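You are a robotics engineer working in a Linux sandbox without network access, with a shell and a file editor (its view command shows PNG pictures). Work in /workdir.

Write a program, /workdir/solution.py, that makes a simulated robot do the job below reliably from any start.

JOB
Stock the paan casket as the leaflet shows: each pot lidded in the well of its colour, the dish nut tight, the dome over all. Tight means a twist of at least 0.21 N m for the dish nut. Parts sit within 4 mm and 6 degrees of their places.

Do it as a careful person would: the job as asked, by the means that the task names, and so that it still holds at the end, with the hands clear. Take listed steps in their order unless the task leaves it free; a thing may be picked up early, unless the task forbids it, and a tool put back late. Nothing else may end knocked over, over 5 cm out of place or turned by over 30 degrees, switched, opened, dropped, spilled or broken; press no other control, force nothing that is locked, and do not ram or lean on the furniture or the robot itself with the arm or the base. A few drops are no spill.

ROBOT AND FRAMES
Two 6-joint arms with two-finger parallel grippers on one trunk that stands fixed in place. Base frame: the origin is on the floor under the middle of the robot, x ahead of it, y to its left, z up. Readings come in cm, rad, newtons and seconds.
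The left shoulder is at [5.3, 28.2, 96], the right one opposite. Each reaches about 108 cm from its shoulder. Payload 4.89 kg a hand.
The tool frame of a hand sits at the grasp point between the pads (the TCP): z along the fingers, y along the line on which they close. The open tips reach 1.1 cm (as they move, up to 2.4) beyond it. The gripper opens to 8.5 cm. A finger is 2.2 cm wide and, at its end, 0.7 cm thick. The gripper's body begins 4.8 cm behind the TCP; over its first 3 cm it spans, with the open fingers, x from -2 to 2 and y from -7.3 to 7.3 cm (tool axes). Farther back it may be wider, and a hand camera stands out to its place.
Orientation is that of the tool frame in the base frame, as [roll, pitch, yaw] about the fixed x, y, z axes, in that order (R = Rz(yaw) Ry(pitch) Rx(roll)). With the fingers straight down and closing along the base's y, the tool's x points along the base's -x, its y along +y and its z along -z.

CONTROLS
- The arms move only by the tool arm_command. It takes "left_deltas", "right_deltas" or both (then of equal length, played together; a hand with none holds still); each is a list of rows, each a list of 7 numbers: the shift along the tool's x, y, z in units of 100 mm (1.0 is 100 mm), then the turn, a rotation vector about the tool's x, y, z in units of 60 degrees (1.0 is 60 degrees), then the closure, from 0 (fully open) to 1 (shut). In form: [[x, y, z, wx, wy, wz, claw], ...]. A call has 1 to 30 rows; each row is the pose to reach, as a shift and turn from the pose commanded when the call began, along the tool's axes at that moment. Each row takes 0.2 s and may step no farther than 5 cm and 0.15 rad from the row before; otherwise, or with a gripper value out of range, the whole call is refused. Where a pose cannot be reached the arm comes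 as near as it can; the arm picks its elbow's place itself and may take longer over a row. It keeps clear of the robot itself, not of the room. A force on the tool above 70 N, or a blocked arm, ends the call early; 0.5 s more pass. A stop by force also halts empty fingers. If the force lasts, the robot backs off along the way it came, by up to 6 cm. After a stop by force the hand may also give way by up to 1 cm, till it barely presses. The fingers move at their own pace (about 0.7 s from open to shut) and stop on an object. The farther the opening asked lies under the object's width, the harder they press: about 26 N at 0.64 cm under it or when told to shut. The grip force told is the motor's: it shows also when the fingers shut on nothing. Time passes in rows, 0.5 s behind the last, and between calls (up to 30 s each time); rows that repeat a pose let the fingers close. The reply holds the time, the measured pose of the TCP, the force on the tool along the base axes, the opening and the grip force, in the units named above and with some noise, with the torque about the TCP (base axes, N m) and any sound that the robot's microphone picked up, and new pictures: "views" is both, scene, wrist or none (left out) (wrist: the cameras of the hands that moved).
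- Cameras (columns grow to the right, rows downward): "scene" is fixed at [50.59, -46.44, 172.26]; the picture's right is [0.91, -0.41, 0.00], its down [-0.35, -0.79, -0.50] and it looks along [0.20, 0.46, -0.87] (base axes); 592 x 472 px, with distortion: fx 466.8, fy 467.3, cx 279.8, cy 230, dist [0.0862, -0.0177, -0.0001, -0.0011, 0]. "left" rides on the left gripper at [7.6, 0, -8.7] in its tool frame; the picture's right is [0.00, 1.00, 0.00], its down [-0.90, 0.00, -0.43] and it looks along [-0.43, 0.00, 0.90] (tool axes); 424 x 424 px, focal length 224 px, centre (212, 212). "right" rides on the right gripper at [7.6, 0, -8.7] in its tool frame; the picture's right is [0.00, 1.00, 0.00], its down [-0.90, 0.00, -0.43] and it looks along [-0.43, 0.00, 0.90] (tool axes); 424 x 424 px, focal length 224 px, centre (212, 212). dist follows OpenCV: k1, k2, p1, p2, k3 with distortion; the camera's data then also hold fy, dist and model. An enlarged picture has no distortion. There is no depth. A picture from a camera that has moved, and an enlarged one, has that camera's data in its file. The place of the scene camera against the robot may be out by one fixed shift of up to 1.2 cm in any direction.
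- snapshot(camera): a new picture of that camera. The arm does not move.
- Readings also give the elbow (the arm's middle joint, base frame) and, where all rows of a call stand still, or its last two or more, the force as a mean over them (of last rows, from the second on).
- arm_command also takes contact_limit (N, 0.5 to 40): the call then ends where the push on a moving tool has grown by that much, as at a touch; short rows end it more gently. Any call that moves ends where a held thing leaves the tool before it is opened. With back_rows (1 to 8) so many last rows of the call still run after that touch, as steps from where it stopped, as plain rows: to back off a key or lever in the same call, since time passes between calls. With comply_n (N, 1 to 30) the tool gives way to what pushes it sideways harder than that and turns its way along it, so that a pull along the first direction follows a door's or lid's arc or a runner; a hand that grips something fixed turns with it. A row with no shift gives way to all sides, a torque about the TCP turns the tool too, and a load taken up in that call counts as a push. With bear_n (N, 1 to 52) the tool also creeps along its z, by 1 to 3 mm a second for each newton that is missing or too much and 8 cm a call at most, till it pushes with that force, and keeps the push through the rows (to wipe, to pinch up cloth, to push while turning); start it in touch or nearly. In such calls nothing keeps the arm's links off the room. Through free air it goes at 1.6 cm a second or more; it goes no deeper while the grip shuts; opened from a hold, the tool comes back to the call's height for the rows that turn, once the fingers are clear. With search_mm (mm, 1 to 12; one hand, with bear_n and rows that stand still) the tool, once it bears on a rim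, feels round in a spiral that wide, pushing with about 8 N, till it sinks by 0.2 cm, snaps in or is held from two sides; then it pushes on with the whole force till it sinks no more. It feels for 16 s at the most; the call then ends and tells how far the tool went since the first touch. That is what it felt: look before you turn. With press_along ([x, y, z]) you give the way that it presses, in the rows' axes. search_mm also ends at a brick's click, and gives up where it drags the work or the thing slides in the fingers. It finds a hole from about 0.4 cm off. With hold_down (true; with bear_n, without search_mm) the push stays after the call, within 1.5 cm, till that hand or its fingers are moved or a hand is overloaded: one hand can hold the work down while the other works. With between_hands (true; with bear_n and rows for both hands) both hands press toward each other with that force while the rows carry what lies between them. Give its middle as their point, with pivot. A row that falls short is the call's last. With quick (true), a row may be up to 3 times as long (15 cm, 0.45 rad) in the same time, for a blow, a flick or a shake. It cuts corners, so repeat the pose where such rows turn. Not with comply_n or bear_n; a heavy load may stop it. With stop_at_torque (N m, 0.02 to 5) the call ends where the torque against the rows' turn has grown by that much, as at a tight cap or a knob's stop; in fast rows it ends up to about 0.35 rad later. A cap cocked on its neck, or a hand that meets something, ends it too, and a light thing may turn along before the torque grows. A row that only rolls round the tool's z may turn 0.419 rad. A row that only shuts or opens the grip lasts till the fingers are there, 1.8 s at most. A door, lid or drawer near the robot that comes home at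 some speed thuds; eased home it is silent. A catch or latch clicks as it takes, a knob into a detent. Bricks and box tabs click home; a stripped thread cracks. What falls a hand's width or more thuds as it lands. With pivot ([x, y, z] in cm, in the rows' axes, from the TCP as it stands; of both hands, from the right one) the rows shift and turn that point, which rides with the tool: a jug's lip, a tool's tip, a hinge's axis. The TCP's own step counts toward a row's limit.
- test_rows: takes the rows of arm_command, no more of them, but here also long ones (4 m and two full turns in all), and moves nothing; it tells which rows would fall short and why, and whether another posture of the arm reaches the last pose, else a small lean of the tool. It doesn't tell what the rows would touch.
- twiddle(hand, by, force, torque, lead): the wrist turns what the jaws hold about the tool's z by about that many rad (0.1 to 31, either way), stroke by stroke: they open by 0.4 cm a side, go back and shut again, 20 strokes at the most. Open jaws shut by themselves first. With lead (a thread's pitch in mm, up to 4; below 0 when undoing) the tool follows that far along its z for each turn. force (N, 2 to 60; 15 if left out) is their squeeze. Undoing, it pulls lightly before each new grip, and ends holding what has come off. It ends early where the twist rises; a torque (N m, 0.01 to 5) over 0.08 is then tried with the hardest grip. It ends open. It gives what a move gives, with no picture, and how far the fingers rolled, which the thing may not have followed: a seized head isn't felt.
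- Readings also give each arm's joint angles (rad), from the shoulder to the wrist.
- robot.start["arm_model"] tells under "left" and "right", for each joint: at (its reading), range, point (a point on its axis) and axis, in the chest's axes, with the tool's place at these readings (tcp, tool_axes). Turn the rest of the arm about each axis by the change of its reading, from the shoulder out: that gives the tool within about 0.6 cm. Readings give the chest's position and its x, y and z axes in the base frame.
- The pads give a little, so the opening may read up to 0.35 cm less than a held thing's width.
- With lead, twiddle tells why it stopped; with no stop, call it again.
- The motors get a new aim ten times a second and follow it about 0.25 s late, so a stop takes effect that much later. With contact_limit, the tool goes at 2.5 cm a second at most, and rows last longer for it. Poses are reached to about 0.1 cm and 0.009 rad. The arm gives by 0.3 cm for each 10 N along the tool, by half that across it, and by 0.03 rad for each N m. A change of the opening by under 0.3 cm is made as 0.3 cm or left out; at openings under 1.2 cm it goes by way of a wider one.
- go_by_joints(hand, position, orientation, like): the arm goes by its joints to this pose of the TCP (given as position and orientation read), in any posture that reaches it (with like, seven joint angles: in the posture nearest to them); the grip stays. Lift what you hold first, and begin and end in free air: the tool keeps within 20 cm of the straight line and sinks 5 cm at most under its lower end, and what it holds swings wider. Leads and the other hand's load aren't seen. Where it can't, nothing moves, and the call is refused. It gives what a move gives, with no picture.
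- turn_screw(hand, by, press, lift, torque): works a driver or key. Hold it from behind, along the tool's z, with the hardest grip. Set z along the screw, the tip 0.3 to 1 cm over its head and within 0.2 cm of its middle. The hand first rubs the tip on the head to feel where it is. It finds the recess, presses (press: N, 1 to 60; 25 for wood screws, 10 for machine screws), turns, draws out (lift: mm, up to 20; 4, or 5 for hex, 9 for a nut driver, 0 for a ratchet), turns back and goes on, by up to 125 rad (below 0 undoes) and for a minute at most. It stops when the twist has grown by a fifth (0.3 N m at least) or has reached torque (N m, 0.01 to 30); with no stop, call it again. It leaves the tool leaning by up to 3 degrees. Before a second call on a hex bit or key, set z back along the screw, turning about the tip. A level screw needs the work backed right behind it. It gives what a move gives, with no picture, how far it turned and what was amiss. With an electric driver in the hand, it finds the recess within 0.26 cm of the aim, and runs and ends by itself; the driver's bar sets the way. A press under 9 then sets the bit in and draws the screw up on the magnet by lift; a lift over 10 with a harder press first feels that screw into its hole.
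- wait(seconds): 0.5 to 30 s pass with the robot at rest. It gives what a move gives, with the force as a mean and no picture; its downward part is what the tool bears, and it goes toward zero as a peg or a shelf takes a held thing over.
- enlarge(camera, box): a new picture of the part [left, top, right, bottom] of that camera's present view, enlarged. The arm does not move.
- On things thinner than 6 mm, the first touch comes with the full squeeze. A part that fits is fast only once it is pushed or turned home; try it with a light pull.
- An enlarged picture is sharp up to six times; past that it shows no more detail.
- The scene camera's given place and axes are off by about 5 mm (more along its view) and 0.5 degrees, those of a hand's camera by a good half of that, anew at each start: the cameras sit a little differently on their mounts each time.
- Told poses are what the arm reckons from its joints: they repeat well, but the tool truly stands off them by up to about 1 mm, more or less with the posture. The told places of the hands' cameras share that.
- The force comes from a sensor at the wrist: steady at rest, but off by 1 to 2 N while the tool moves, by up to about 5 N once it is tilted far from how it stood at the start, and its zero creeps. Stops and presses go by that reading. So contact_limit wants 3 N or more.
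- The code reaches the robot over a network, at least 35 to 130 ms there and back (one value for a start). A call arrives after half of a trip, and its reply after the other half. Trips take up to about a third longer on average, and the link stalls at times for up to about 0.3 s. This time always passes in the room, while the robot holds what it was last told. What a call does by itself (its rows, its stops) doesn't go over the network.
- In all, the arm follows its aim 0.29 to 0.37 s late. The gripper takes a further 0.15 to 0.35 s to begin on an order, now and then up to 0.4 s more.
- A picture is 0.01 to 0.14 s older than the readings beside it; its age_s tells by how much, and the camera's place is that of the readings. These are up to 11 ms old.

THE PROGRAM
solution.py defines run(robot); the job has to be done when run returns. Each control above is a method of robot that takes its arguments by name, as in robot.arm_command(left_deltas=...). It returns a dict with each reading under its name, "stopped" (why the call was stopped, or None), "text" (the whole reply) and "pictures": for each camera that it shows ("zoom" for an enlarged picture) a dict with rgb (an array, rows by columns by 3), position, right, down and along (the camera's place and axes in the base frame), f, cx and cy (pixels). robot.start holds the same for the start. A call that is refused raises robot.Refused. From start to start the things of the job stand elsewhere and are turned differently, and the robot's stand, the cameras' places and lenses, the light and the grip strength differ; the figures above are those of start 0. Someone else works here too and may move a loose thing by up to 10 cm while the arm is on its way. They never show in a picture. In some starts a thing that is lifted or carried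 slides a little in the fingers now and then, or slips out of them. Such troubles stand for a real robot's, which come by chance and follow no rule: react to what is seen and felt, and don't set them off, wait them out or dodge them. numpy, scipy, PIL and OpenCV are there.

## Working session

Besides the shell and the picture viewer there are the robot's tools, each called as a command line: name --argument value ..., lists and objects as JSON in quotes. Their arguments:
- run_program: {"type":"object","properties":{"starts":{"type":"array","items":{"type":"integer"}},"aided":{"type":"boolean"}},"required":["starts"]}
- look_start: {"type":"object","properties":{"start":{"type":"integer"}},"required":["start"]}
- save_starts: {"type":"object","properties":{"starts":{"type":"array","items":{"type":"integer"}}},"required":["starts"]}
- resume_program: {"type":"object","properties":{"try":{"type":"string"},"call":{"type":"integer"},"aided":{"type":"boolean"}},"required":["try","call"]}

Start 0 reads:
time_s: 0.0
left_position: [57.43, 25.86, 106.07]
left_orientation: [3.142, 0.0, -3.141]
left_wrist_force: [0.0, 0.0, 0.0]
left_wrist_torque: [0.0, 0.0, 0.0]
left_opening: 8.51
left_gripper_force: 0.0
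left_joint angles: [0.052, 0.091, 0.0, 1.688, 1.778, 1.571, 0.052]
left_elbow: [9.8, 41.08, 138.29]
right_position: [53.11, -17.95, 112.55]
right_orientation: [-3.141, 0.0, -3.141]
right_wrist_force: [0.0, 0.0, 0.0]
right_wrist_torque: [0.0, 0.0, 0.0]
right_opening: 8.51
right_gripper_force: 0.1
right_joint angles: [0.216, 0.047, 0.0, 1.567, 1.614, 1.571, 0.215]
right_elbow: [7.8, -40.88, 138.49]
chest position: [0.01, -0.01, 95.99]
chest axes: [[1.0, 0.0, 0.0], [0.0, 1.0, 0.0], [0.0, 0.0, 1.0]]
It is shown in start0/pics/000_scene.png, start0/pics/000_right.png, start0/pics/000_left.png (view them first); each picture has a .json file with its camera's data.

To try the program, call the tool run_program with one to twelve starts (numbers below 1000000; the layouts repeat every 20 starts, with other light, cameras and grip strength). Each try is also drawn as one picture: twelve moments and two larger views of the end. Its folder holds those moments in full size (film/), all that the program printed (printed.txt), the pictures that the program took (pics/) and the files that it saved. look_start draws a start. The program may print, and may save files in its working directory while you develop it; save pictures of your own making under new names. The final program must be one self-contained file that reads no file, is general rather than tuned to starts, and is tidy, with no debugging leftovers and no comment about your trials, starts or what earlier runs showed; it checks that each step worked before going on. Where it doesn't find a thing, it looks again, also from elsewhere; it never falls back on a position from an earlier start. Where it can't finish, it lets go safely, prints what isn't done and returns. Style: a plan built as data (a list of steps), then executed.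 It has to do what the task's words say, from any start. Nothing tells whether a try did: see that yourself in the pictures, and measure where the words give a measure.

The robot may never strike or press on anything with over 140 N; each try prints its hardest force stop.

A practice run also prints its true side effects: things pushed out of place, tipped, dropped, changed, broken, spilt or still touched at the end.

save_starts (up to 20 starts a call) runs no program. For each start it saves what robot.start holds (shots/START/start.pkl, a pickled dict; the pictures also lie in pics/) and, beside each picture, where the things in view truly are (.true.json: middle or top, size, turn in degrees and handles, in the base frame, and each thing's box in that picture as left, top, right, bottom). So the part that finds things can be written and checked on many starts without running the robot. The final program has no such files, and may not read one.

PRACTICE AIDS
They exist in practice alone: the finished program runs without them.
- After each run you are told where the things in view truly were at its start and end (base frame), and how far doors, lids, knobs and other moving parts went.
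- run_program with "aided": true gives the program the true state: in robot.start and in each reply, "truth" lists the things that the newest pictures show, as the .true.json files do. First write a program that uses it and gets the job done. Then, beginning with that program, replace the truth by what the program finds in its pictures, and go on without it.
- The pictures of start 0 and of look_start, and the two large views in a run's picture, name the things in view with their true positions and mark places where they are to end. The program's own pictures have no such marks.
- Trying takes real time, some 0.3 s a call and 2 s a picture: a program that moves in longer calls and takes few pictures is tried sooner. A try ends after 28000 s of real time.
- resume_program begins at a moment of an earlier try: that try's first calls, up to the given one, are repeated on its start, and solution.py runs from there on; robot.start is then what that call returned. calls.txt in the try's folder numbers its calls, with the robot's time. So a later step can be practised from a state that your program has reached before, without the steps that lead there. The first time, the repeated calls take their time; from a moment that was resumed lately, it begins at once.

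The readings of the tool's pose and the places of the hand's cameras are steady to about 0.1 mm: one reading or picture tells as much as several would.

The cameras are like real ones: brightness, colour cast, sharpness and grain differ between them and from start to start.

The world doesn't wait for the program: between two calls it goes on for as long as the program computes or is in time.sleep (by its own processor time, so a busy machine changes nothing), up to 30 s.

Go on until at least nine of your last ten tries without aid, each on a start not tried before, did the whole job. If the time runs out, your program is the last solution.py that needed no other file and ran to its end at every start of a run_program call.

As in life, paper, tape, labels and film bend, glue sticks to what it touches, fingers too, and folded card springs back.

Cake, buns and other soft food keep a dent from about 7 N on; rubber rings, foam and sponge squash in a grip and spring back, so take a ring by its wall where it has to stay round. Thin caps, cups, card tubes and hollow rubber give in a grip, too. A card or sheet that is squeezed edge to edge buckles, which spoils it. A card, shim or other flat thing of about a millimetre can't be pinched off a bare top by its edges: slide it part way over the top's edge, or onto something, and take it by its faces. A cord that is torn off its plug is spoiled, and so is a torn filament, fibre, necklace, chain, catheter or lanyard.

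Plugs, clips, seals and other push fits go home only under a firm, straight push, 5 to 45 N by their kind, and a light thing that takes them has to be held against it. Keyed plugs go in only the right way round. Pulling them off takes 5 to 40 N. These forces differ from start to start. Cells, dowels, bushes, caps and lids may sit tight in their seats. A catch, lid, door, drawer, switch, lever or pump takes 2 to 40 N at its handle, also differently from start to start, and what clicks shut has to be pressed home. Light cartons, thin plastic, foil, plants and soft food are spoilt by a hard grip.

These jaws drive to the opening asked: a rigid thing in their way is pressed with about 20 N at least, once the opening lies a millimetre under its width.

```bash
cd /workdir; ls -laR . | head -50; cat start0/pics/*.json; nproc; free -g; python3 -c "import cv2, scipy, numpy; print(cv2.__version__, scipy.__version__, numpy.__version__)"
```

```text
.:
total 16
drwxr-xr-x  4 agent agent 4096 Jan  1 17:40 .
drwxr-xr-x 22 root  root  4096 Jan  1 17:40 ..
drwxr-xr-x  2 agent agent 4096 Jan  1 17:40 pics
drwxr-xr-x  3 agent agent 4096 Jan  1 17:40 start0

./pics:
total 8
drwxr-xr-x 2 agent agent 4096 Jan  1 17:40 .
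drwxr-xr-x 4 agent agent 4096 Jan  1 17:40 ..

./start0:
total 12
drwxr-xr-x 3 agent agent 4096 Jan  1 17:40 .
drwxr-xr-x 4 agent agent 4096 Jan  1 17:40 ..
drwxr-xr-x 2 agent agent 4096 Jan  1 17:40 pics

./start0/pics:
total 1044
drwxr-xr-x 2 agent agent   4096 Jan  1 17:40 .
drwxr-xr-x 3 agent agent   4096 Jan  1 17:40 ..
-rw-r--r-- 1 agent agent    192 Jan  1  1970 000_left.json
-rw-r--r-- 1 agent agent 272696 Jan  1  1970 000_left.png
-rw-r--r-- 1 agent agent    192 Jan  1  1970 000_right.json
-rw-r--r-- 1 agent agent 295577 Jan  1  1970 000_right.png
-rw-r--r-- 1 agent agent    277 Jan  1  1970 000_scene.json
-rw-r--r-- 1 agent agent 471249 Jan  1  1970 000_scene.png
{"position": [49.78, 25.88, 114.83], "right": [0.0001, 1.0, -0.0009], "down": [0.9013, 0.0004, 0.433], "along": [0.433, -0.0009, -0.9013], "f": 223.9, "cx": 212.0, "cy": 212.0, "age_s": 0.049}{"position": [45.39, -18.01, 121.34], "right": [-0.0008, 1.0, 0.0005], "down": [0.902, 0.0004, 0.4317], "along": [0.4317, 0.0008, -0.902], "f": 223.9, "cx": 212.0, "cy": 212.0, "age_s": 0.037}{"position": [50.59, -46.44, 172.26], "right": [0.9134, -0.4072, 0.0], "down": [-0.3528, -0.7915, -0.4991], "along": [0.2032, 0.4558, -0.8666], "f": 466.8, "cx": 279.8, "cy": 230.0, "fy": 467.3, "dist": [0.0862, -0.0177, -0.0001, -0.0011, 0], "model": "radial", "age_s": 0.018}2
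               total        used        free      shared  buff/cache   available
Mem:               3           0           3           0           0           3
Swap:              0           0           0
4.12.0 1.16.1 2.3.5
```

View /workdir/start0/pics/000_scene.png

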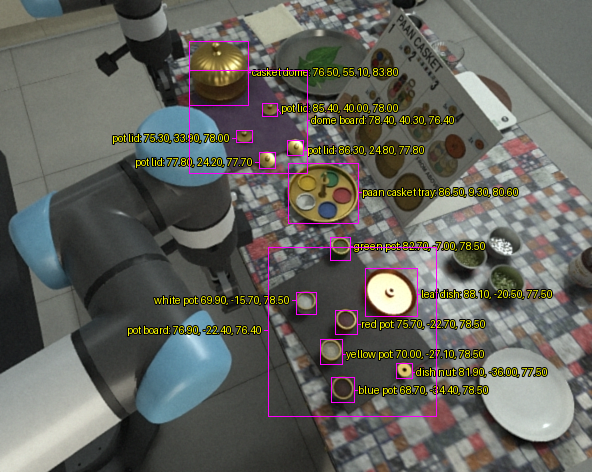

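View /workdir/start0/pics/000_right.png

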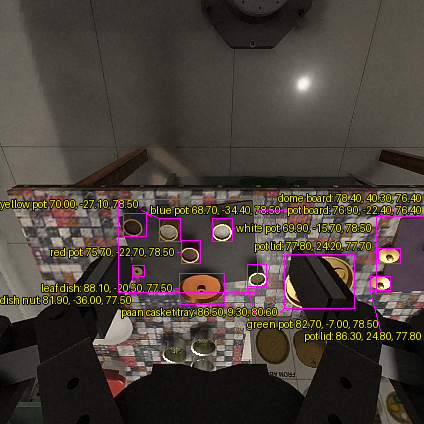

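View /workdir/start0/pics/000_left.png

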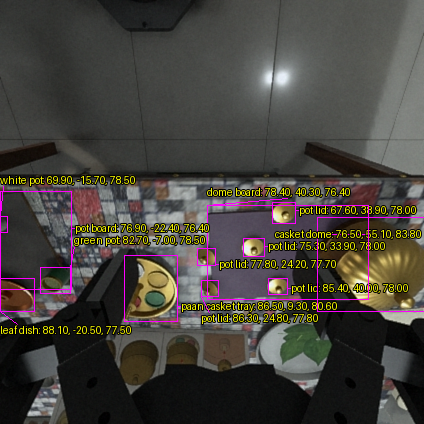

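save_starts --starts '[0,1,2,3,4,5,6,7,8,9,10,11,12,13,14,15,16,17,18,19]'

```text
shots/0: start.pkl, pics/000_scene.true.json, pics/000_right.true.json, pics/000_left.true.json
shots/1: start.pkl, pics/000_scene.true.json, pics/000_right.true.json, pics/000_left.true.json
shots/2: start.pkl, pics/000_scene.true.json, pics/000_right.true.json, pics/000_left.true.json
shots/3: start.pkl, pics/000_scene.true.json, pics/000_right.true.json, pics/000_left.true.json
shots/4: start.pkl, pics/000_scene.true.json, pics/000_right.true.json, pics/000_left.true.json
shots/5: start.pkl, pics/000_scene.true.json, pics/000_right.true.json, pics/000_left.true.json
shots/6: start.pkl, pics/000_scene.true.json, pics/000_right.true.json, pics/000_left.true.json
shots/7: start.pkl, pics/000_scene.true.json, pics/000_right.true.json, pics/000_left.true.json
shots/8: start.pkl, pics/000_scene.true.json, pics/000_right.true.json, pics/000_left.true.json
shots/9: start.pkl, pics/000_scene.true.json, pics/000_right.true.json, pics/000_left.true.json
shots/10: start.pkl, pics/000_scene.true.json, pics/000_right.true.json, pics/000_left.true.json
shots/11: start.pkl, pics/000_scene.true.json, pics/000_right.true.json, pics/000_left.true.json
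shots/12: start.pkl, pics/000_scene.true.json, pics/000_right.true.json, pics/000_left.true.json
shots/13: start.pkl, pics/000_scene.true.json, pics/000_right.true.json, pics/000_left.true.json
shots/14: start.pkl, pics/000_scene.true.json, pics/000_right.true.json, pics/000_left.true.json
shots/15: start.pkl, pics/000_scene.true.json, pics/000_right.true.json, pics/000_left.true.json
shots/16: start.pkl, pics/000_scene.true.json, pics/000_right.true.json, pics/000_left.true.json
shots/17: start.pkl, pics/000_scene.true.json, pics/000_right.true.json, pics/000_left.true.json
shots/18: start.pkl, pics/000_scene.true.json, pics/000_right.true.json, pics/000_left.true.json
shots/19: start.pkl, pics/000_scene.true.json, pics/000_right.true.json, pics/000_left.true.json
```

look_start --start 1

```text
time_s: 0.0
left_position: [48.86, 27.5, 106.88]
left_orientation: [3.141, 0.0, 3.141]
left_wrist_force: [0.0, 0.0, 0.0]
left_wrist_torque: [0.0, 0.0, 0.0]
left_opening: 8.51
left_gripper_force: 0.0
left_joint angles: [0.026, -0.126, 0.0, 1.878, 1.752, 1.571, 0.026]
left_elbow: [0.59, 41.39, 138.19]
right_position: [53.96, -15.19, 110.81]
right_orientation: [3.14, 0.002, -3.142]
right_wrist_force: [0.0, 0.0, 0.0]
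right_wrist_torque: [0.0, 0.0, 0.0]
right_opening: 8.51
right_gripper_force: 0.0
right_joint angles: [0.264, 0.098, 0.0, 1.559, 1.658, 1.569, 0.264]
right_elbow: [9.78, -40.19, 138.3]
chest position: [-0.0, 0.0, 96.0]
chest axes: [[1.0, -0.0002, 0.0], [0.0002, 1.0, 0.0], [0.0, 0.0, 1.0]]
pictures: runs/002_start1/pics/000_scene.png, runs/002_start1/pics/000_right.png, runs/002_start1/pics/000_left.png
```

```bash
cd /workdir; ls -R shots/0 runs; cat shots/0/pics/000_scene.true.json; echo; cat shots/0/pics/000_left.true.json; python3 -c "
import pickle
s=pickle.load(open('shots/0/start.pkl','rb'))
for k,v in s.items():
    if k=='pictures':
        for c,p in v.items(): print(c,{a:(b if a!='rgb' else b.shape) for a,b in p.items()})
    else: print(k,':',v)
"
```

```text
runs:
002_start1

runs/002_start1:
pics

runs/002_start1/pics:
000_left.json
000_left.png
000_right.json
000_right.png
000_scene.json
000_scene.png

shots/0:
pics
start.pkl

shots/0/pics:
000_left.json
000_left.png
000_left.true.json
000_right.json
000_right.png
000_right.true.json
000_scene.json
000_scene.png
000_scene.true.json
{"time_s": 0.0, "things": [{"name": "paan casket tray", "centre": [86.5, 9.3, 80.6], "size": [17.4, 17.4, 9.3], "yaw": 96.0, "tilt": 0, "foot_top_z": [76.0, 85.3], "box": [288, 163, 358, 223]}, {"name": "white pot", "centre": [69.9, -15.7, 78.5], "size": [4.1, 4.0, 3.4], "yaw": -97.0, "tilt": 0, "foot_top_z": [76.8, 80.2], "box": [296, 292, 316, 314]}, {"name": "pot lid", "centre": [67.6, 38.9, 78.0], "size": [4.2, 4.2, 2.5], "yaw": -81.0, "tilt": 0, "foot_top_z": [76.8, 79.3]}, {"name": "blue pot", "centre": [68.7, -34.4, 78.5], "size": [4.1, 4.0, 3.4], "yaw": -3.0, "tilt": 0, "foot_top_z": [76.8, 80.2], "box": [331, 377, 354, 402]}, {"name": "pot lid", "centre": [77.8, 24.2, 77.7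], "size": [4.2, 4.2, 2.5], "yaw": -139.0, "tilt": 22, "foot_top_z": [75.5, 80.0], "box": [259, 152, 275, 168]}, {"name": "red pot", "centre": [75.7, -22.7, 78.5], "size": [4.1, 4.0, 3.4], "yaw": -155.0, "tilt": 0, "foot_top_z": [76.8, 80.2], "box": [335, 310, 357, 334]}, {"name": "pot lid", "centre": [75.3, 33.9, 78.0], "size": [4.2, 4.2, 2.5], "yaw": 73.0, "tilt": 0, "foot_top_z": [76.8, 79.3], "box": [236, 130, 252, 142]}, {"name": "green pot", "centre": [82.7, -7.0, 78.5], "size": [4.1, 4.0, 3.4], "yaw": -91.0, "tilt": 0, "foot_top_z": [76.8, 80.2], "box": [330, 237, 350, 260]}, {"name": "pot lid", "centre": [86.3, 24.8, 77.8], "size": [4.2, 4.2, 2.5], "yaw": -178.0, "tilt": 25, "foot_top_z": [75.7, 79.8], "box": [287, 140, 303, 155]}, {"name": "yellow pot", "centre": [70.0, -27.1, 78.5], "size": [4.1, 4.0, 3.4], "yaw": -82.0, "tilt": 0, "foot_top_z": [76.8, 80.2], "box": [320, 339, 342, 364]}, {"name": "pot lid", "centre": [85.4, 40.0, 78.0], "size": [4.2, 4.2, 2.5], "yaw": 91.0, "tilt": 0, "foot_top_z": [76.8, 79.3], "box": [262, 103, 277, 116]}, {"name": "leaf dish", "centre": [88.1, -20.5, 77.5], "size": [11.6, 11.6, 1.6], "yaw": 167.0, "tilt": 9, "foot_top_z": [75.6, 79.5], "box": [365, 268, 417, 316]}, {"name": "casket dome", "centre": [76.5, 55.1, 83.8], "size": [15.5, 15.5, 14.1], "yaw": -109.0, "tilt": 0, "foot_top_z": [76.8, 90.9], "box": [189, 41, 248, 105]}, {"name": "dish nut", "centre": [81.9, -36.0, 77.5], "size": [2.8, 2.8, 1.4], "yaw": 143.0, "tilt": 0, "foot_top_z": [76.8, 78.2], "box": [396, 363, 412, 378]}, {"name": "dome board", "centre": [78.4, 40.3, 76.4], "size": [30.0, 22.0, 0.8], "yaw": -87.0, "tilt": 0, "foot_top_z": [76.0, 76.8], "box": [189, 70, 307, 173]}, {"name": "pot board", "centre": [76.9, -22.4, 76.4], "size": [30.0, 22.0, 0.8], "yaw":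 -82.0, "tilt": 0, "foot_top_z": [76.0, 76.8], "box": [268, 247, 436, 416]}]}
{"time_s": 0.0, "things": [{"name": "paan casket tray", "centre": [86.5, 9.3, 80.6], "size": [17.4, 17.4, 9.3], "yaw": 96.0, "tilt": 0, "foot_top_z": [76.0, 85.3], "box": [124, 255, 177, 321]}, {"name": "white pot", "centre": [69.9, -15.7, 78.5], "size": [4.1, 4.0, 3.4], "yaw": -97.0, "tilt": 0, "foot_top_z": [76.8, 80.2], "box": [0, 216, 7, 232]}, {"name": "pot lid", "centre": [67.6, 38.9, 78.0], "size": [4.2, 4.2, 2.5], "yaw": -81.0, "tilt": 0, "foot_top_z": [76.8, 79.3], "box": [272, 202, 295, 223]}, {"name": "blue pot", "centre": [68.7, -34.4, 78.5], "size": [4.1, 4.0, 3.4], "yaw": -3.0, "tilt": 0, "foot_top_z": [76.8, 80.2]}, {"name": "pot lid", "centre": [77.8, 24.2, 77.7], "size": [4.2, 4.2, 2.5], "yaw": -139.0, "tilt": 22, "foot_top_z": [75.5, 80.0], "box": [197, 248, 215, 265]}, {"name": "red pot", "centre": [75.7, -22.7, 78.5], "size": [4.1, 4.0, 3.4], "yaw": -155.0, "tilt": 0, "foot_top_z": [76.8, 80.2]}, {"name": "pot lid", "centre": [75.3, 33.9, 78.0], "size": [4.2, 4.2, 2.5], "yaw": 73.0, "tilt": 0, "foot_top_z": [76.8, 79.3], "box": [243, 238, 264, 256]}, {"name": "green pot", "centre": [82.7, -7.0, 78.5], "size": [4.1, 4.0, 3.4], "yaw": -91.0, "tilt": 0, "foot_top_z": [76.8, 80.2], "box": [40, 267, 70, 293]}, {"name": "pot lid", "centre": [86.3, 24.8, 77.8], "size": [4.2, 4.2, 2.5], "yaw": -178.0, "tilt": 25, "foot_top_z": [75.7, 79.8], "box": [201, 280, 218, 296]}, {"name": "yellow pot", "centre": [70.0, -27.1, 78.5], "size": [4.1, 4.0, 3.4], "yaw": -82.0, "tilt": 0, "foot_top_z": [76.8, 80.2]}, {"name": "pot lid", "centre": [85.4, 40.0, 78.0], "size": [4.2, 4.2, 2.5], "yaw": 91.0, "tilt": 0, "foot_top_z": [76.8, 79.3], "box": [268, 278, 287, 294]}, {"name": "leaf dish", "centre":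 [88.1, -20.5, 77.5], "size": [11.6, 11.6, 1.6], "yaw": 167.0, "tilt": 9, "foot_top_z": [75.6, 79.5], "box": [0, 278, 34, 311]}, {"name": "casket dome", "centre": [76.5, 55.1, 83.8], "size": [15.5, 15.5, 14.1], "yaw": -109.0, "tilt": 0, "foot_top_z": [76.8, 90.9], "box": [317, 217, 424, 311]}, {"name": "dish nut", "centre": [81.9, -36.0, 77.5], "size": [2.8, 2.8, 1.4], "yaw": 143.0, "tilt": 0, "foot_top_z": [76.8, 78.2]}, {"name": "dome board", "centre": [78.4, 40.3, 76.4], "size": [30.0, 22.0, 0.8], "yaw": -87.0, "tilt": 0, "foot_top_z": [76.0, 76.8], "box": [207, 205, 368, 299]}, {"name": "pot board", "centre": [76.9, -22.4, 76.4], "size": [30.0, 22.0, 0.8], "yaw": -82.0, "tilt": 0, "foot_top_z": [76.0, 76.8], "box": [0, 191, 71, 289]}]}stopped : None
text : time_s: 0.0
left_position: [57.43, 25.86, 106.07]
left_orientation: [3.142, 0.0, -3.141]
left_wrist_force: [0.0, 0.0, 0.0]
left_wrist_torque: [0.0, 0.0, 0.0]
left_opening: 8.51
left_gripper_force: 0.0
left_joint angles: [0.052, 0.091, 0.0, 1.688, 1.778, 1.571, 0.052]
left_elbow: [9.8, 41.08, 138.29]
right_position: [53.11, -17.95, 112.55]
right_orientation: [-3.141, 0.0, -3.141]
right_wrist_force: [0.0, 0.0, 0.0]
right_wrist_torque: [0.0, 0.0, 0.0]
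right_opening: 8.51
right_gripper_force: 0.1
right_joint angles: [0.216, 0.047, 0.0, 1.567, 1.614, 1.571, 0.215]
right_elbow: [7.8, -40.88, 138.49]
chest position: [0.01, -0.01, 95.99]
chest axes: [[1.0, 0.0, 0.0], [0.0, 1.0, 0.0], [0.0, 0.0, 1.0]]
time_s : 0.0
left_position : [57.43, 25.86, 106.07]
left_orientation : [3.142, 0.0, -3.141]
left_wrist_force : [0.0, 0.0, 0.0]
left_wrist_torque : [0.0, 0.0, 0.0]
left_opening : 8.51
left_gripper_force : 0.0
left_joint angles : [0.052, 0.091, 0.0, 1.688, 1.778, 1.571, 0.052]
left_elbow : [9.8, 41.08, 138.29]
right_position : [53.11, -17.95, 112.55]
right_orientation : [-3.141, 0.0, -3.141]
right_wrist_force : [0.0, 0.0, 0.0]
right_wrist_torque : [0.0, 0.0, 0.0]
right_opening : 8.51
right_gripper_force : 0.1
right_joint angles : [0.216, 0.047, 0.0, 1.567, 1.614, 1.571, 0.215]
right_elbow : [7.8, -40.88, 138.49]
chest position : [0.01, -0.01, 95.99]
chest axes : [[1.0, 0.0, 0.0], [0.0, 1.0, 0.0], [0.0, 0.0, 1.0]]
scene {'position': array([ 50.59, -46.44, 172.26]), 'right': array([ 0.9134, -0.4072,  0.    ]), 'down': array([-0.3528, -0.7915, -0.4991]), 'along': array([ 0.2032,  0.4558, -0.8666]), 'f': 466.8, 'cx': 279.8, 'cy': 230.0, 'fy': 467.3, 'dist': array([ 0.0862, -0.0177, -0.0001, -0.0011,  0.    ]), 'model': 'radial', 'age_s': 0.018, 'rgb': (472, 592, 3)}
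right {'position': array([ 45.39, -18.01, 121.34]), 'right': array([-8.e-04,  1.e+00,  5.e-04]), 'down': array([9.020e-01, 4.000e-04, 4.317e-01]), 'along': array([ 4.317e-01,  8.000e-04, -9.020e-01]), 'f': 223.9, 'cx': 212.0, 'cy': 212.0, 'age_s': 0.037, 'rgb': (424, 424, 3)}
left {'position': array([ 49.78,  25.88, 114.83]), 'right': array([ 1.e-04,  1.e+00, -9.e-04]), 'down': array([9.013e-01, 4.000e-04, 4.330e-01]), 'along': array([ 4.330e-01, -9.000e-04, -9.013e-01]), 'f': 223.9, 'cx': 212.0, 'cy': 212.0, 'age_s': 0.049, 'rgb': (424, 424, 3)}
arm_model : {'left': {'at': [0.05236, 0.08988, 0.0, 1.68773, 1.77849, 1.5701, 0.05184], 'range': [[-2.96706, 2.96706], [-1.65806, 1.95477], [0.0, 0.0], [0.03491, 2.86234], [-1.15192, 4.76475], [-2.96706, 2.96706], [-3.05433, 3.05433]], 'point': [[6.0, 42.0, 0.0], [5.28, 28.22, 0.0], [5.28, 28.22, 0.0], [9.77, 41.1, 42.33], [48.09, 39.1, 34.28], [47.42, 26.41, 34.28], [57.42, 25.88, 24.29]], 'axis': [[0.0, 0.0, -1.0], [0.0523, 0.9986, 0.0], [0.0, 0.0, 0.0], [0.0523, 0.9986, 0.0], [-0.0523, -0.9986, 0.0], [0.9986, -0.0523, 0.0008], [-0.0008, 0.0007, 1.0]], 'slides': [False, False, False, False, False, False, False], 'tcp': [57.43, 25.87, 10.08], 'tool_axes': [[-1.0, 0.0005, -0.0008], [0.0005, 1.0, -0.0007], [0.0008, -0.0007, -1.0]]}, 'right': {'at': [0.21572, 0.04712, 0.0, 1.56696, 1.61408, 1.56992, 0.21537], 'range': [[-2.96706, 2.96706], [-1.65806, 1.95477], [0.0, 0.0], [0.03491, 2.86234], [-1.15192, 4.76475], [-2.96706, 2.96706], [-3.05433, 3.05433]], 'point': [[6.0, -42.0, 0.0], [3.05, -28.52, 0.0], [3.05, -28.52, 0.0], [7.81, -40.89, 42.45], [46.06, -32.5, 40.75], [43.34, -20.1, 40.75], [53.11, -17.95, 30.75]], 'axis': [[0.0, 0.0, 1.0], [-0.2141, 0.9768, 0.0], [0.0, 0.0, 0.0], [-0.2141, 0.9768, 0.0], [0.2141, -0.9768, 0.0], [-0.9768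, -0.2141, 0.0001], [-0.0003, 0.0007, -1.0]], 'slides': [False, False, False, False, False, False, False], 'tcp': [53.11, -17.94, 16.55], 'tool_axes': [[-1.0, -0.0004, 0.0003], [-0.0004, 1.0, 0.0008], [-0.0003, 0.0007, -1.0]]}}
```

View /workdir/runs/002_start1/pics/000_scene.png

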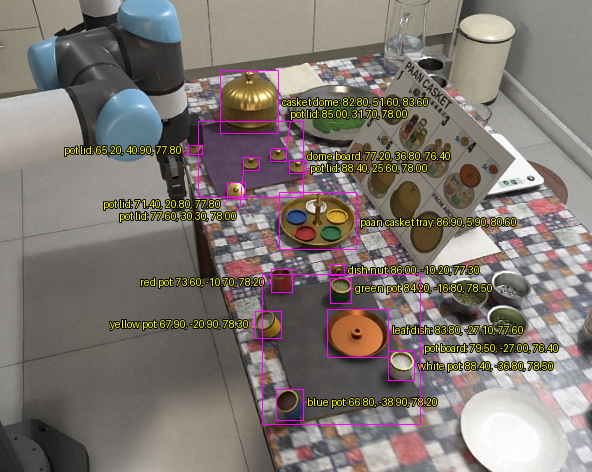

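```bash
cd /workdir; cat > tab.py <<'E'
import json,pickle
for s in range(20):
    t=json.load(open(f'shots/{s}/pics/000_scene.true.json'))['things']
    st=pickle.load(open(f'shots/{s}/start.pkl','rb'))
    p=st['pictures']['scene']
    print('==',s,'cam',p['position'],p['along'],p['f'],p['rgb'].shape,st['left_position'],st['right_position'],st['chest position'], st['pictures']['left']['f'])
    for x in sorted(t,key=lambda x:x['name']):
        print('  ',x['name'][:12].ljust(12),x['centre'],x['size'],x['yaw'],'T%d'%x['tilt'] if x['tilt'] else '', '' if 'box' in x else 'hid')
E
python3 tab.py | head -180
```

```text
== 0 cam [ 50.59 -46.44 172.26] [ 0.2032  0.4558 -0.8666] 466.8 (472, 592, 3) [57.43, 25.86, 106.07] [53.11, -17.95, 112.55] [0.01, -0.01, 95.99] 223.9
   blue pot     [68.7, -34.4, 78.5] [4.1, 4.0, 3.4] -3.0  
   casket dome  [76.5, 55.1, 83.8] [15.5, 15.5, 14.1] -109.0  
   dish nut     [81.9, -36.0, 77.5] [2.8, 2.8, 1.4] 143.0  
   dome board   [78.4, 40.3, 76.4] [30.0, 22.0, 0.8] -87.0  
   green pot    [82.7, -7.0, 78.5] [4.1, 4.0, 3.4] -91.0  
   leaf dish    [88.1, -20.5, 77.5] [11.6, 11.6, 1.6] 167.0 T9 
   paan casket  [86.5, 9.3, 80.6] [17.4, 17.4, 9.3] 96.0  
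   pot board    [76.9, -22.4, 76.4] [30.0, 22.0, 0.8] -82.0  
   pot lid      [67.6, 38.9, 78.0] [4.2, 4.2, 2.5] -81.0  hid
   pot lid      [77.8, 24.2, 77.7] [4.2, 4.2, 2.5] -139.0 T22 
   pot lid      [75.3, 33.9, 78.0] [4.2, 4.2, 2.5] 73.0  
   pot lid      [86.3, 24.8, 77.8] [4.2, 4.2, 2.5] -178.0 T25 
   pot lid      [85.4, 40.0, 78.0] [4.2, 4.2, 2.5] 91.0  
   red pot      [75.7, -22.7, 78.5] [4.1, 4.0, 3.4] -155.0  
   white pot    [69.9, -15.7, 78.5] [4.1, 4.0, 3.4] -97.0  
   yellow pot   [70.0, -27.1, 78.5] [4.1, 4.0, 3.4] -82.0  
== 1 cam [ 46.66 -98.33 176.97] [ 0.2016  0.702  -0.683 ] 655.5 (472, 592, 3) [48.86, 27.5, 106.88] [53.96, -15.19, 110.81] [-0.0, 0.0, 96.0] 223.9
   blue pot     [66.8, -38.9, 78.2] [4.1, 4.0, 3.4] -119.0 T19 
   casket dome  [82.8, 51.6, 83.6] [15.5, 15.5, 14.1] 5.0 T4 
   dish nut     [86.0, -10.2, 77.3] [2.8, 2.8, 1.4] -2.0 T90 
   dome board   [77.2, 36.8, 76.4] [30.0, 22.0, 0.8] -87.0  
   green pot    [84.2, -16.8, 78.5] [4.1, 4.0, 3.4] -2.0  
   leaf dish    [83.8, -27.1, 77.6] [11.6, 11.6, 1.6] -92.0  
   paan casket  [86.9, 5.9, 80.6] [17.4, 17.4, 9.3] -15.0  
   pot board    [79.5, -27.0, 76.4] [30.0, 22.0, 0.8] -92.0  
   pot lid      [65.2, 40.9, 77.8] [4.2, 4.2, 2.5] -108.0 T28 
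   pot lid      [71.4, 20.8, 77.8] [4.2, 4.2, 2.5] -145.0 T32 
   pot lid      [77.6, 30.3, 78.0] [4.2, 4.2, 2.5] -87.0  
   pot lid      [88.4, 25.6, 78.0] [4.2, 4.2, 2.5] -87.0  
   pot lid      [85.0, 31.7, 78.0] [4.2, 4.2, 2.5] -87.0  
   red pot      [73.6, -10.7, 78.2] [4.1, 4.0, 3.4] -60.0 T21 
   white pot    [88.4, -36.8, 78.5] [4.1, 4.0, 3.4] -104.0  
   yellow pot   [67.9, -20.9, 78.3] [4.1, 4.0, 3.4] 166.0 T25 
== 2 cam [ 40.97  90.88 145.31] [ 0.3649 -0.719  -0.5915] 591.4 (472, 592, 3) [52.39, 31.18, 103.18] [60.01, -21.26, 110.45] [0.0, 0.01, 96.0] 223.9
   blue pot     [70.7, -35.2, 78.5] [4.1, 4.0, 3.4] 146.0  hid
   casket dome  [76.8, 50.9, 83.8] [15.5, 15.5, 14.1] -72.0 T6 
   dish nut     [85.5, -37.9, 77.5] [2.8, 2.8, 1.4] -64.0  
   dome board   [80.2, 35.1, 76.4] [30.0, 22.0, 0.8] -88.0  
   green pot    [88.6, -11.9, 78.2] [4.1, 4.0, 3.4] 33.0 T23 
   leaf dish    [83.7, -28.0, 77.6] [11.6, 11.6, 1.6] -93.0  
   paan casket  [79.3, 6.3, 80.6] [17.4, 17.4, 9.3] -87.0  
   pot board    [76.0, -23.8, 76.4] [30.0, 22.0, 0.8] -93.0  
   pot lid      [68.8, 19.4, 77.7] [4.2, 4.2, 2.5] 172.0 T25 
   pot lid      [88.1, 35.5, 78.0] [4.2, 4.2, 2.5] -156.0  
   pot lid      [80.4, 28.6, 78.0] [4.2, 4.2, 2.5] -88.0  
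   pot lid      [87.5, 21.3, 78.0] [4.2, 4.2, 2.5] 4.0  
   pot lid      [68.5, 29.0, 77.8] [4.2, 4.2, 2.5] 78.0 T25 
   red pot      [74.5, -9.1, 78.5] [4.1, 4.0, 3.4] 12.0  
   white pot    [66.8, -11.3, 78.5] [4.1, 4.0, 3.4] 135.0  
   yellow pot   [67.1, -18.9, 78.5] [4.1, 4.0, 3.4] 36.0  
== 3 cam [ 55.42 102.03 189.99] [ 0.1605 -0.6332 -0.7572] 609.8 (472, 592, 3) [56.51, 35.11, 113.0] [54.89, -11.56, 107.55] [-0.01, -0.01, 96.0] 223.9
   blue pot     [75.3, -32.6, 78.3] [4.1, 4.0, 3.4] 152.0 T25 
   casket dome  [78.6, 53.3, 83.8] [15.5, 15.5, 14.1] -173.0  
   dish nut     [86.9, -33.6, 77.5] [2.8, 2.8, 1.4] 161.0  
   dome board   [82.0, 40.0, 76.4] [30.0, 22.0, 0.8] -90.0  
   green pot    [84.6, -10.2, 78.5] [4.1, 4.0, 3.4] -84.0  
   leaf dish    [90.2, -20.7, 77.6] [11.6, 11.6, 1.6] -84.0  
   paan casket  [90.0, 12.3, 80.6] [17.4, 17.4, 9.3] -179.0  
   pot lid      [70.1, 37.5, 77.8] [4.2, 4.2, 2.5] 67.0 T25 
   pot lid      [73.0, 25.9, 78.0] [4.2, 4.2, 2.5] 131.0  
   pot lid      [92.1, 31.5, 78.0] [4.2, 4.2, 2.5] 7.0  
   pot lid      [82.7, 40.0, 78.0] [4.2, 4.2, 2.5] 19.0  
   pot lid      [94.3, 45.4, 77.7] [4.2, 4.2, 2.5] -29.0 T19 
   red pot      [76.3, -12.4, 78.5] [4.1, 4.0, 3.4] -93.0  
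   white pot    [92.3, -4.6, 78.3] [4.1, 4.0, 3.4] -139.0 T26 
   yellow pot   [79.8, -18.0, 78.5] [4.1, 4.0, 3.4] -160.0  
== 4 cam [ 44.66 -90.41 193.96] [ 0.2141  0.5798 -0.7861] 655.5 (472, 592, 3) [50.68, 23.96, 108.62] [57.53, -30.33, 104.6] [-0.01, -0.01, 96.0] 223.9
   blue pot     [78.1, -18.3, 78.5] [4.1, 4.0, 3.4] 63.0  
   casket dome  [81.2, 38.0, 83.8] [15.5, 15.5, 14.1] -87.0  
   dish nut     [80.3, -42.2, 77.5] [2.8, 2.8, 1.4] -170.0  
   dome board   [77.0, 32.1, 76.4] [30.0, 22.0, 0.8] -88.0  
   green pot    [85.1, -39.6, 78.5] [4.1, 4.0, 3.4] -172.0  
   leaf dish    [81.4, -30.8, 77.6] [11.6, 11.6, 1.6] -84.0  
   paan casket  [82.3, -1.1, 80.6] [17.4, 17.4, 9.3] -21.0  
   pot board    [77.2, -31.3, 76.4] [30.0, 22.0, 0.8] -84.0  
   pot lid      [69.4, 45.0, 78.0] [4.2, 4.2, 2.5] 7.0  
   pot lid      [67.3, 20.1, 78.0] [4.2, 4.2, 2.5] -13.0  hid
   pot lid      [77.2, 25.6, 78.0] [4.2, 4.2, 2.5] -88.0  
   pot lid      [82.8, 16.2, 77.7] [4.2, 4.2, 2.5] 85.0 T21 
   pot lid      [84.7, 26.9, 78.0] [4.2, 4.2, 2.5] -88.0  
   red pot      [71.7, -21.3, 78.5] [4.1, 4.0, 3.4] 96.0  
   white pot    [70.7, -37.7, 78.5] [4.1, 4.0, 3.4] 78.0  
   yellow pot   [66.9, -44.8, 78.3] [4.1, 4.0, 3.4] -146.0 T28 
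== 5 cam [ 73.05 -83.16 147.12] [-0.0038  0.7481 -0.6636] 477.8 (472, 592, 3) [56.04, 26.16, 108.04] [53.4, -17.05, 108.11] [0.02, 0.02, 95.99] 223.9
   blue pot     [68.5, -25.8, 78.5] [4.1, 4.0, 3.4] 53.0  
   casket dome  [73.3, 35.6, 83.8] [15.5, 15.5, 14.1] 148.0  
   dish nut     [76.5, -44.3, 77.5] [2.8, 2.8, 1.4] -162.0  
   dome board   [78.8, 26.5, 76.4] [30.0, 22.0, 0.8] -94.0  
   green pot    [85.4, -47.1, 78.5] [4.1, 4.0, 3.4] 33.0  
   leaf dish    [87.5, -33.1, 77.6] [11.6, 11.6, 1.6] 89.0  
   paan casket  [87.4, -3.6, 80.6] [17.4, 17.4, 9.3] 3.0  
   pot board    [78.6, -34.5, 76.4] [30.0, 22.0, 0.8] -93.0  
   pot lid      [71.0, 21.5, 78.0] [4.2, 4.2, 2.5] -94.0  
   pot lid      [73.5, 14.8, 78.0] [4.2, 4.2, 2.5] -94.0  
   pot lid      [88.6, 31.6, 78.0] [4.2, 4.2, 2.5] 9.0  
   pot lid      [66.0, 11.5, 77.7] [4.2, 4.2, 2.5] -1.0 T23 
   pot lid      [79.0, 13.2, 78.0] [4.2, 4.2, 2.5] 83.0  
   red pot      [84.7, -20.1, 78.5] [4.1, 4.0, 3.4] 55.0  
   white pot    [76.5, -24.4, 78.5] [4.1, 4.0, 3.4] -161.0  
   yellow pot   [72.1, -36.5, 78.5] [4.1, 4.0, 3.4] 147.0  
== 6 cam [ 54.51 -73.77 163.81] [ 0.1352  0.6125 -0.7789] 506.0 (472, 592, 3) [58.76, 21.47, 106.56] [50.9, -23.47, 108.13] [0.0, -0.0, 95.99] 223.9
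   blue pot     [64.1, -42.2, 78.5] [4.1, 4.0, 3.4] -83.0  
   casket dome  [68.0, 40.5, 83.7] [15.5, 15.5, 14.1] -180.0 T5 
   dish nut     [83.6, -50.1, 77.5] [2.8, 2.8, 1.4] 131.0  
   dome board   [72.5, 26.8, 76.4] [30.0, 22.0, 0.8] -92.0  
   green pot    [64.1, -22.6, 78.5] [4.1, 4.0, 3.4] -52.0  
   leaf dish    [78.1, -36.4, 77.6] [11.6, 11.6, 1.6] -94.0  
   paan casket  [77.2, -6.1, 80.6] [17.4, 17.4, 9.3] -155.0  
   pot board    [73.8, -36.1, 76.4] [30.0, 22.0, 0.8] -94.0  
   pot lid      [60.3, 22.7, 77.7] [4.2, 4.2, 2.5] 38.0 T22 
   pot lid      [69.3, 12.7, 78.0] [4.2, 4.2, 2.5] -171.0  
   pot lid      [78.9, 21.7, 78.0] [4.2, 4.2, 2.5] -135.0  
   pot lid      [77.1, 13.1, 78.0] [4.2, 4.2, 2.5] 81.0  
   pot lid      [84.5, 34.2, 77.8] [4.2, 4.2, 2.5] 34.0 T30 
   red pot      [82.5, -24.0, 78.5] [4.1, 4.0, 3.4] -47.0  
   white pot    [71.9, -25.7, 78.5] [4.1, 4.0, 3.4] 172.0  
   yellow pot   [73.7, -46.9, 78.5] [4.1, 4.0, 3.4] -86.0  
== 7 cam [ 23.27 104.04 168.43] [ 0.4419 -0.6779 -0.5875] 655.5 (472, 592, 3) [52.93, 18.42, 109.38] [67.26, -25.97, 104.97] [0.0, -0.01, 96.0] 223.9
   blue pot     [92.9, -36.0, 78.5] [4.1, 4.0, 3.4] -116.0  
   casket dome  [89.2, 50.1, 83.8] [15.5, 15.5, 14.1] 92.0 T6 
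   dish nut     [83.7, -33.8, 77.5] [2.8, 2.8, 1.4] 89.0  
   green pot    [77.0, -13.5, 78.5] [4.1, 4.0, 3.4] 117.0  
   leaf dish    [86.3, -25.0, 77.6] [11.6, 11.6, 1.6] -90.0  
   paan casket  [92.5, 3.8, 80.6] [17.4, 17.4, 9.3] 4.0  
   pot board    [82.0, -25.0, 76.4] [30.0, 22.0, 0.8] -90.0  
   pot lid      [76.5, 46.1, 78.0] [4.2, 4.2, 2.5] -14.0  
   pot lid      [71.5, 32.3, 77.8] [4.2, 4.2, 2.5] -65.0 T33 
   pot lid      [84.8, 24.2, 78.0] [4.2, 4.2, 2.5] -164.0  
   pot lid      [93.3, 26.5, 78.0] [4.2, 4.2, 2.5] 34.0  
   pot lid      [87.1, 36.8, 78.0] [4.2, 4.2, 2.5] -136.0  
   red pot      [90.2, -9.2, 78.3] [4.1, 4.0, 3.4] -105.0 T25 
   white pot    [69.8, -31.8, 78.2] [4.1, 4.0, 3.4] -77.0 T19 
   yellow pot   [76.4, -30.5, 78.5] [4.1, 4.0, 3.4] 87.0  
== 8 cam [ 52.26 -75.11 168.17] [ 0.2696  0.512  -0.8155] 485.9 (472, 592, 3) [61.85, 21.75, 104.47] [56.21, -27.71, 105.51] [0.01, -0.02, 95.98] 223.9
   blue pot     [74.3, -55.9, 78.5] [4.1, 4.0, 3.4] -141.0  
   casket dome  [81.8, 36.8, 83.7] [15.5, 15.5, 14.1] 105.0 T5 
   dish nut     [82.0, -54.5, 77.5] [2.8, 2.8, 1.4] 26.0  
   dome board   [76.8, 20.4, 76.4] [30.0, 22.0, 0.8] -94.0  
   green pot    [85.8, -29.4, 78.5] [4.1, 4.0, 3.4] -110.0  
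   leaf dish    [88.1, -42.7, 77.6] [11.6, 11.6, 1.6] -78.0  
   paan casket  [82.3, -11.7, 80.6] [17.4, 17.4, 9.3] -107.0  
   pot board    [78.0, -41.1, 76.4] [30.0, 22.0, 0.8] -87.0  
   pot lid      [68.9, 15.4, 78.0] [4.2, 4.2, 2.5] -94.0  
   pot lid      [68.4, 6.6, 78.0] [4.2, 4.2, 2.5] 47.0  
   pot lid      [75.1, 16.4, 78.0] [4.2, 4.2, 2.5] -80.0  
   pot lid      [85.9, 5.2, 78.0] [4.2, 4.2, 2.5] 174.0  
   pot lid      [83.9, 14.5, 78.0] [4.2, 4.2, 2.5] -94.0  
   red pot      [66.0, -38.9, 78.3] [4.1, 4.0, 3.4] 121.0 T24 
   white pot    [87.9, -56.4, 78.3] [4.1, 4.0, 3.4] 123.0 T23 
   yellow pot   [70.8, -45.2, 78.5] [4.1, 4.0, 3.4] -87.0  
== 9 cam [-18.12 -97.88 203.37] [ 0.5154  0.5526 -0.655 ] 655.5 (472, 592, 3) [63.42, 30.08, 109.37] [58.65, -29.45, 105.02] [-0.01, -0.01, 95.99] 223.9
   blue pot     [79.0, -44.9, 78.5] [4.1, 4.0, 3.4] 111.0  
   casket dome  [71.5, 46.2, 83.6] [15.5, 15.5, 14.1] -41.0 T5 
   dish nut     [72.4, -36.9, 77.5] [2.8, 2.8, 1.4] 20.0  
   dome board   [77.0, 31.7, 76.4] [30.0, 22.0, 0.8] -93.0  
   green pot    [78.4, -18.7, 78.5] [4.1, 4.0, 3.4] 104.0  
   leaf dish    [84.2, -30.9, 77.6] [11.6, 11.6, 1.6] -82.0  
   paan casket  [88.1, 1.8, 80.6] [17.4, 17.4, 9.3] 17.0  
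   pot board    [79.9, -31.5, 76.4] [30.0, 22.0, 0.8] -82.0  
   pot lid      [69.2, 26.6, 78.0] [4.2, 4.2, 2.5] -93.0  
   pot lid      [70.5, 16.2, 77.8] [4.2, 4.2, 2.5] 21.0 T27 
   pot lid      [76.6, 25.2, 78.0] [4.2, 4.2, 2.5] -93.0  
   pot lid      [80.8, 19.5, 78.0] [4.2, 4.2, 2.5] -93.0  
   pot lid      [85.2, 28.0, 78.0] [4.2, 4.2, 2.5] -48.0  
   red pot      [87.0, -20.1, 78.5] [4.1, 4.0, 3.4] 123.0  
   white pot    [73.0, -25.0, 78.5] [4.1, 4.0, 3.4] -172.0  
   yellow pot   [68.8, -17.2, 78.3] [4.1, 4.0, 3.4] -20.0 T26 
== 10 cam [ 52.66 -71.47 162.47] [ 0.1183  0.6277 -0.7694] 496.3 (472, 592, 3) [59.76, 20.83, 111.7] [52.93, -18.43, 109.69] [-0.01, 0.0, 96.01] 223.9
   blue pot     [60.6, -43.2, 78.5] [4.1, 4.0, 3.4] -88.0  
   casket dome  [73.9, 43.2, 83.6] [15.5, 15.5, 14.1] -82.0 T5 
   dish nut     [73.6, -45.4, 77.5] [2.8, 2.8, 1.4] 78.0  
   dome board   [67.0, 30.0, 76.4] [30.0, 22.0, 0.8] -90.0  
   green pot    [73.9, -15.2, 78.1] [4.1, 4.0, 3.4] 36.0 T17 
   leaf dish    [70.5, -34.8, 77.6] [11.6, 11.6, 1.6] 98.0  
   paan casket  [77.8, 0.7, 80.6] [17.4, 17.4, 9.3] 12.0  
   pot board    [67.8, -31.9, 76.4] [30.0, 22.0, 0.8] -88.0  
   pot lid      [58.5, 39.7, 78.0] [4.2, 4.2, 2.5] 11.0  hid
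   pot lid      [65.5, 15.2, 78.0] [4.2, 4.2, 2.5] -95.0  
   pot lid      [68.2, 28.5, 78.0] [4.2, 4.2, 2.5] -149.0  
```

```bash
cd /workdir; python3 -c "
import cv2,numpy as np
for k in range(2):
    ims=[cv2.resize(cv2.imread(f'shots/{s}/pics/000_scene.png'),(592,472)) for s in range(k*10,k*10+10)]+[np.zeros((472,592,3),np.uint8)]*2
    cv2.imwrite(f'pics/m{k}.png',np.vstack([np.hstack(ims[i*3:i*3+3]) for i in range(4)]))
"
```

```text
(no output)
```

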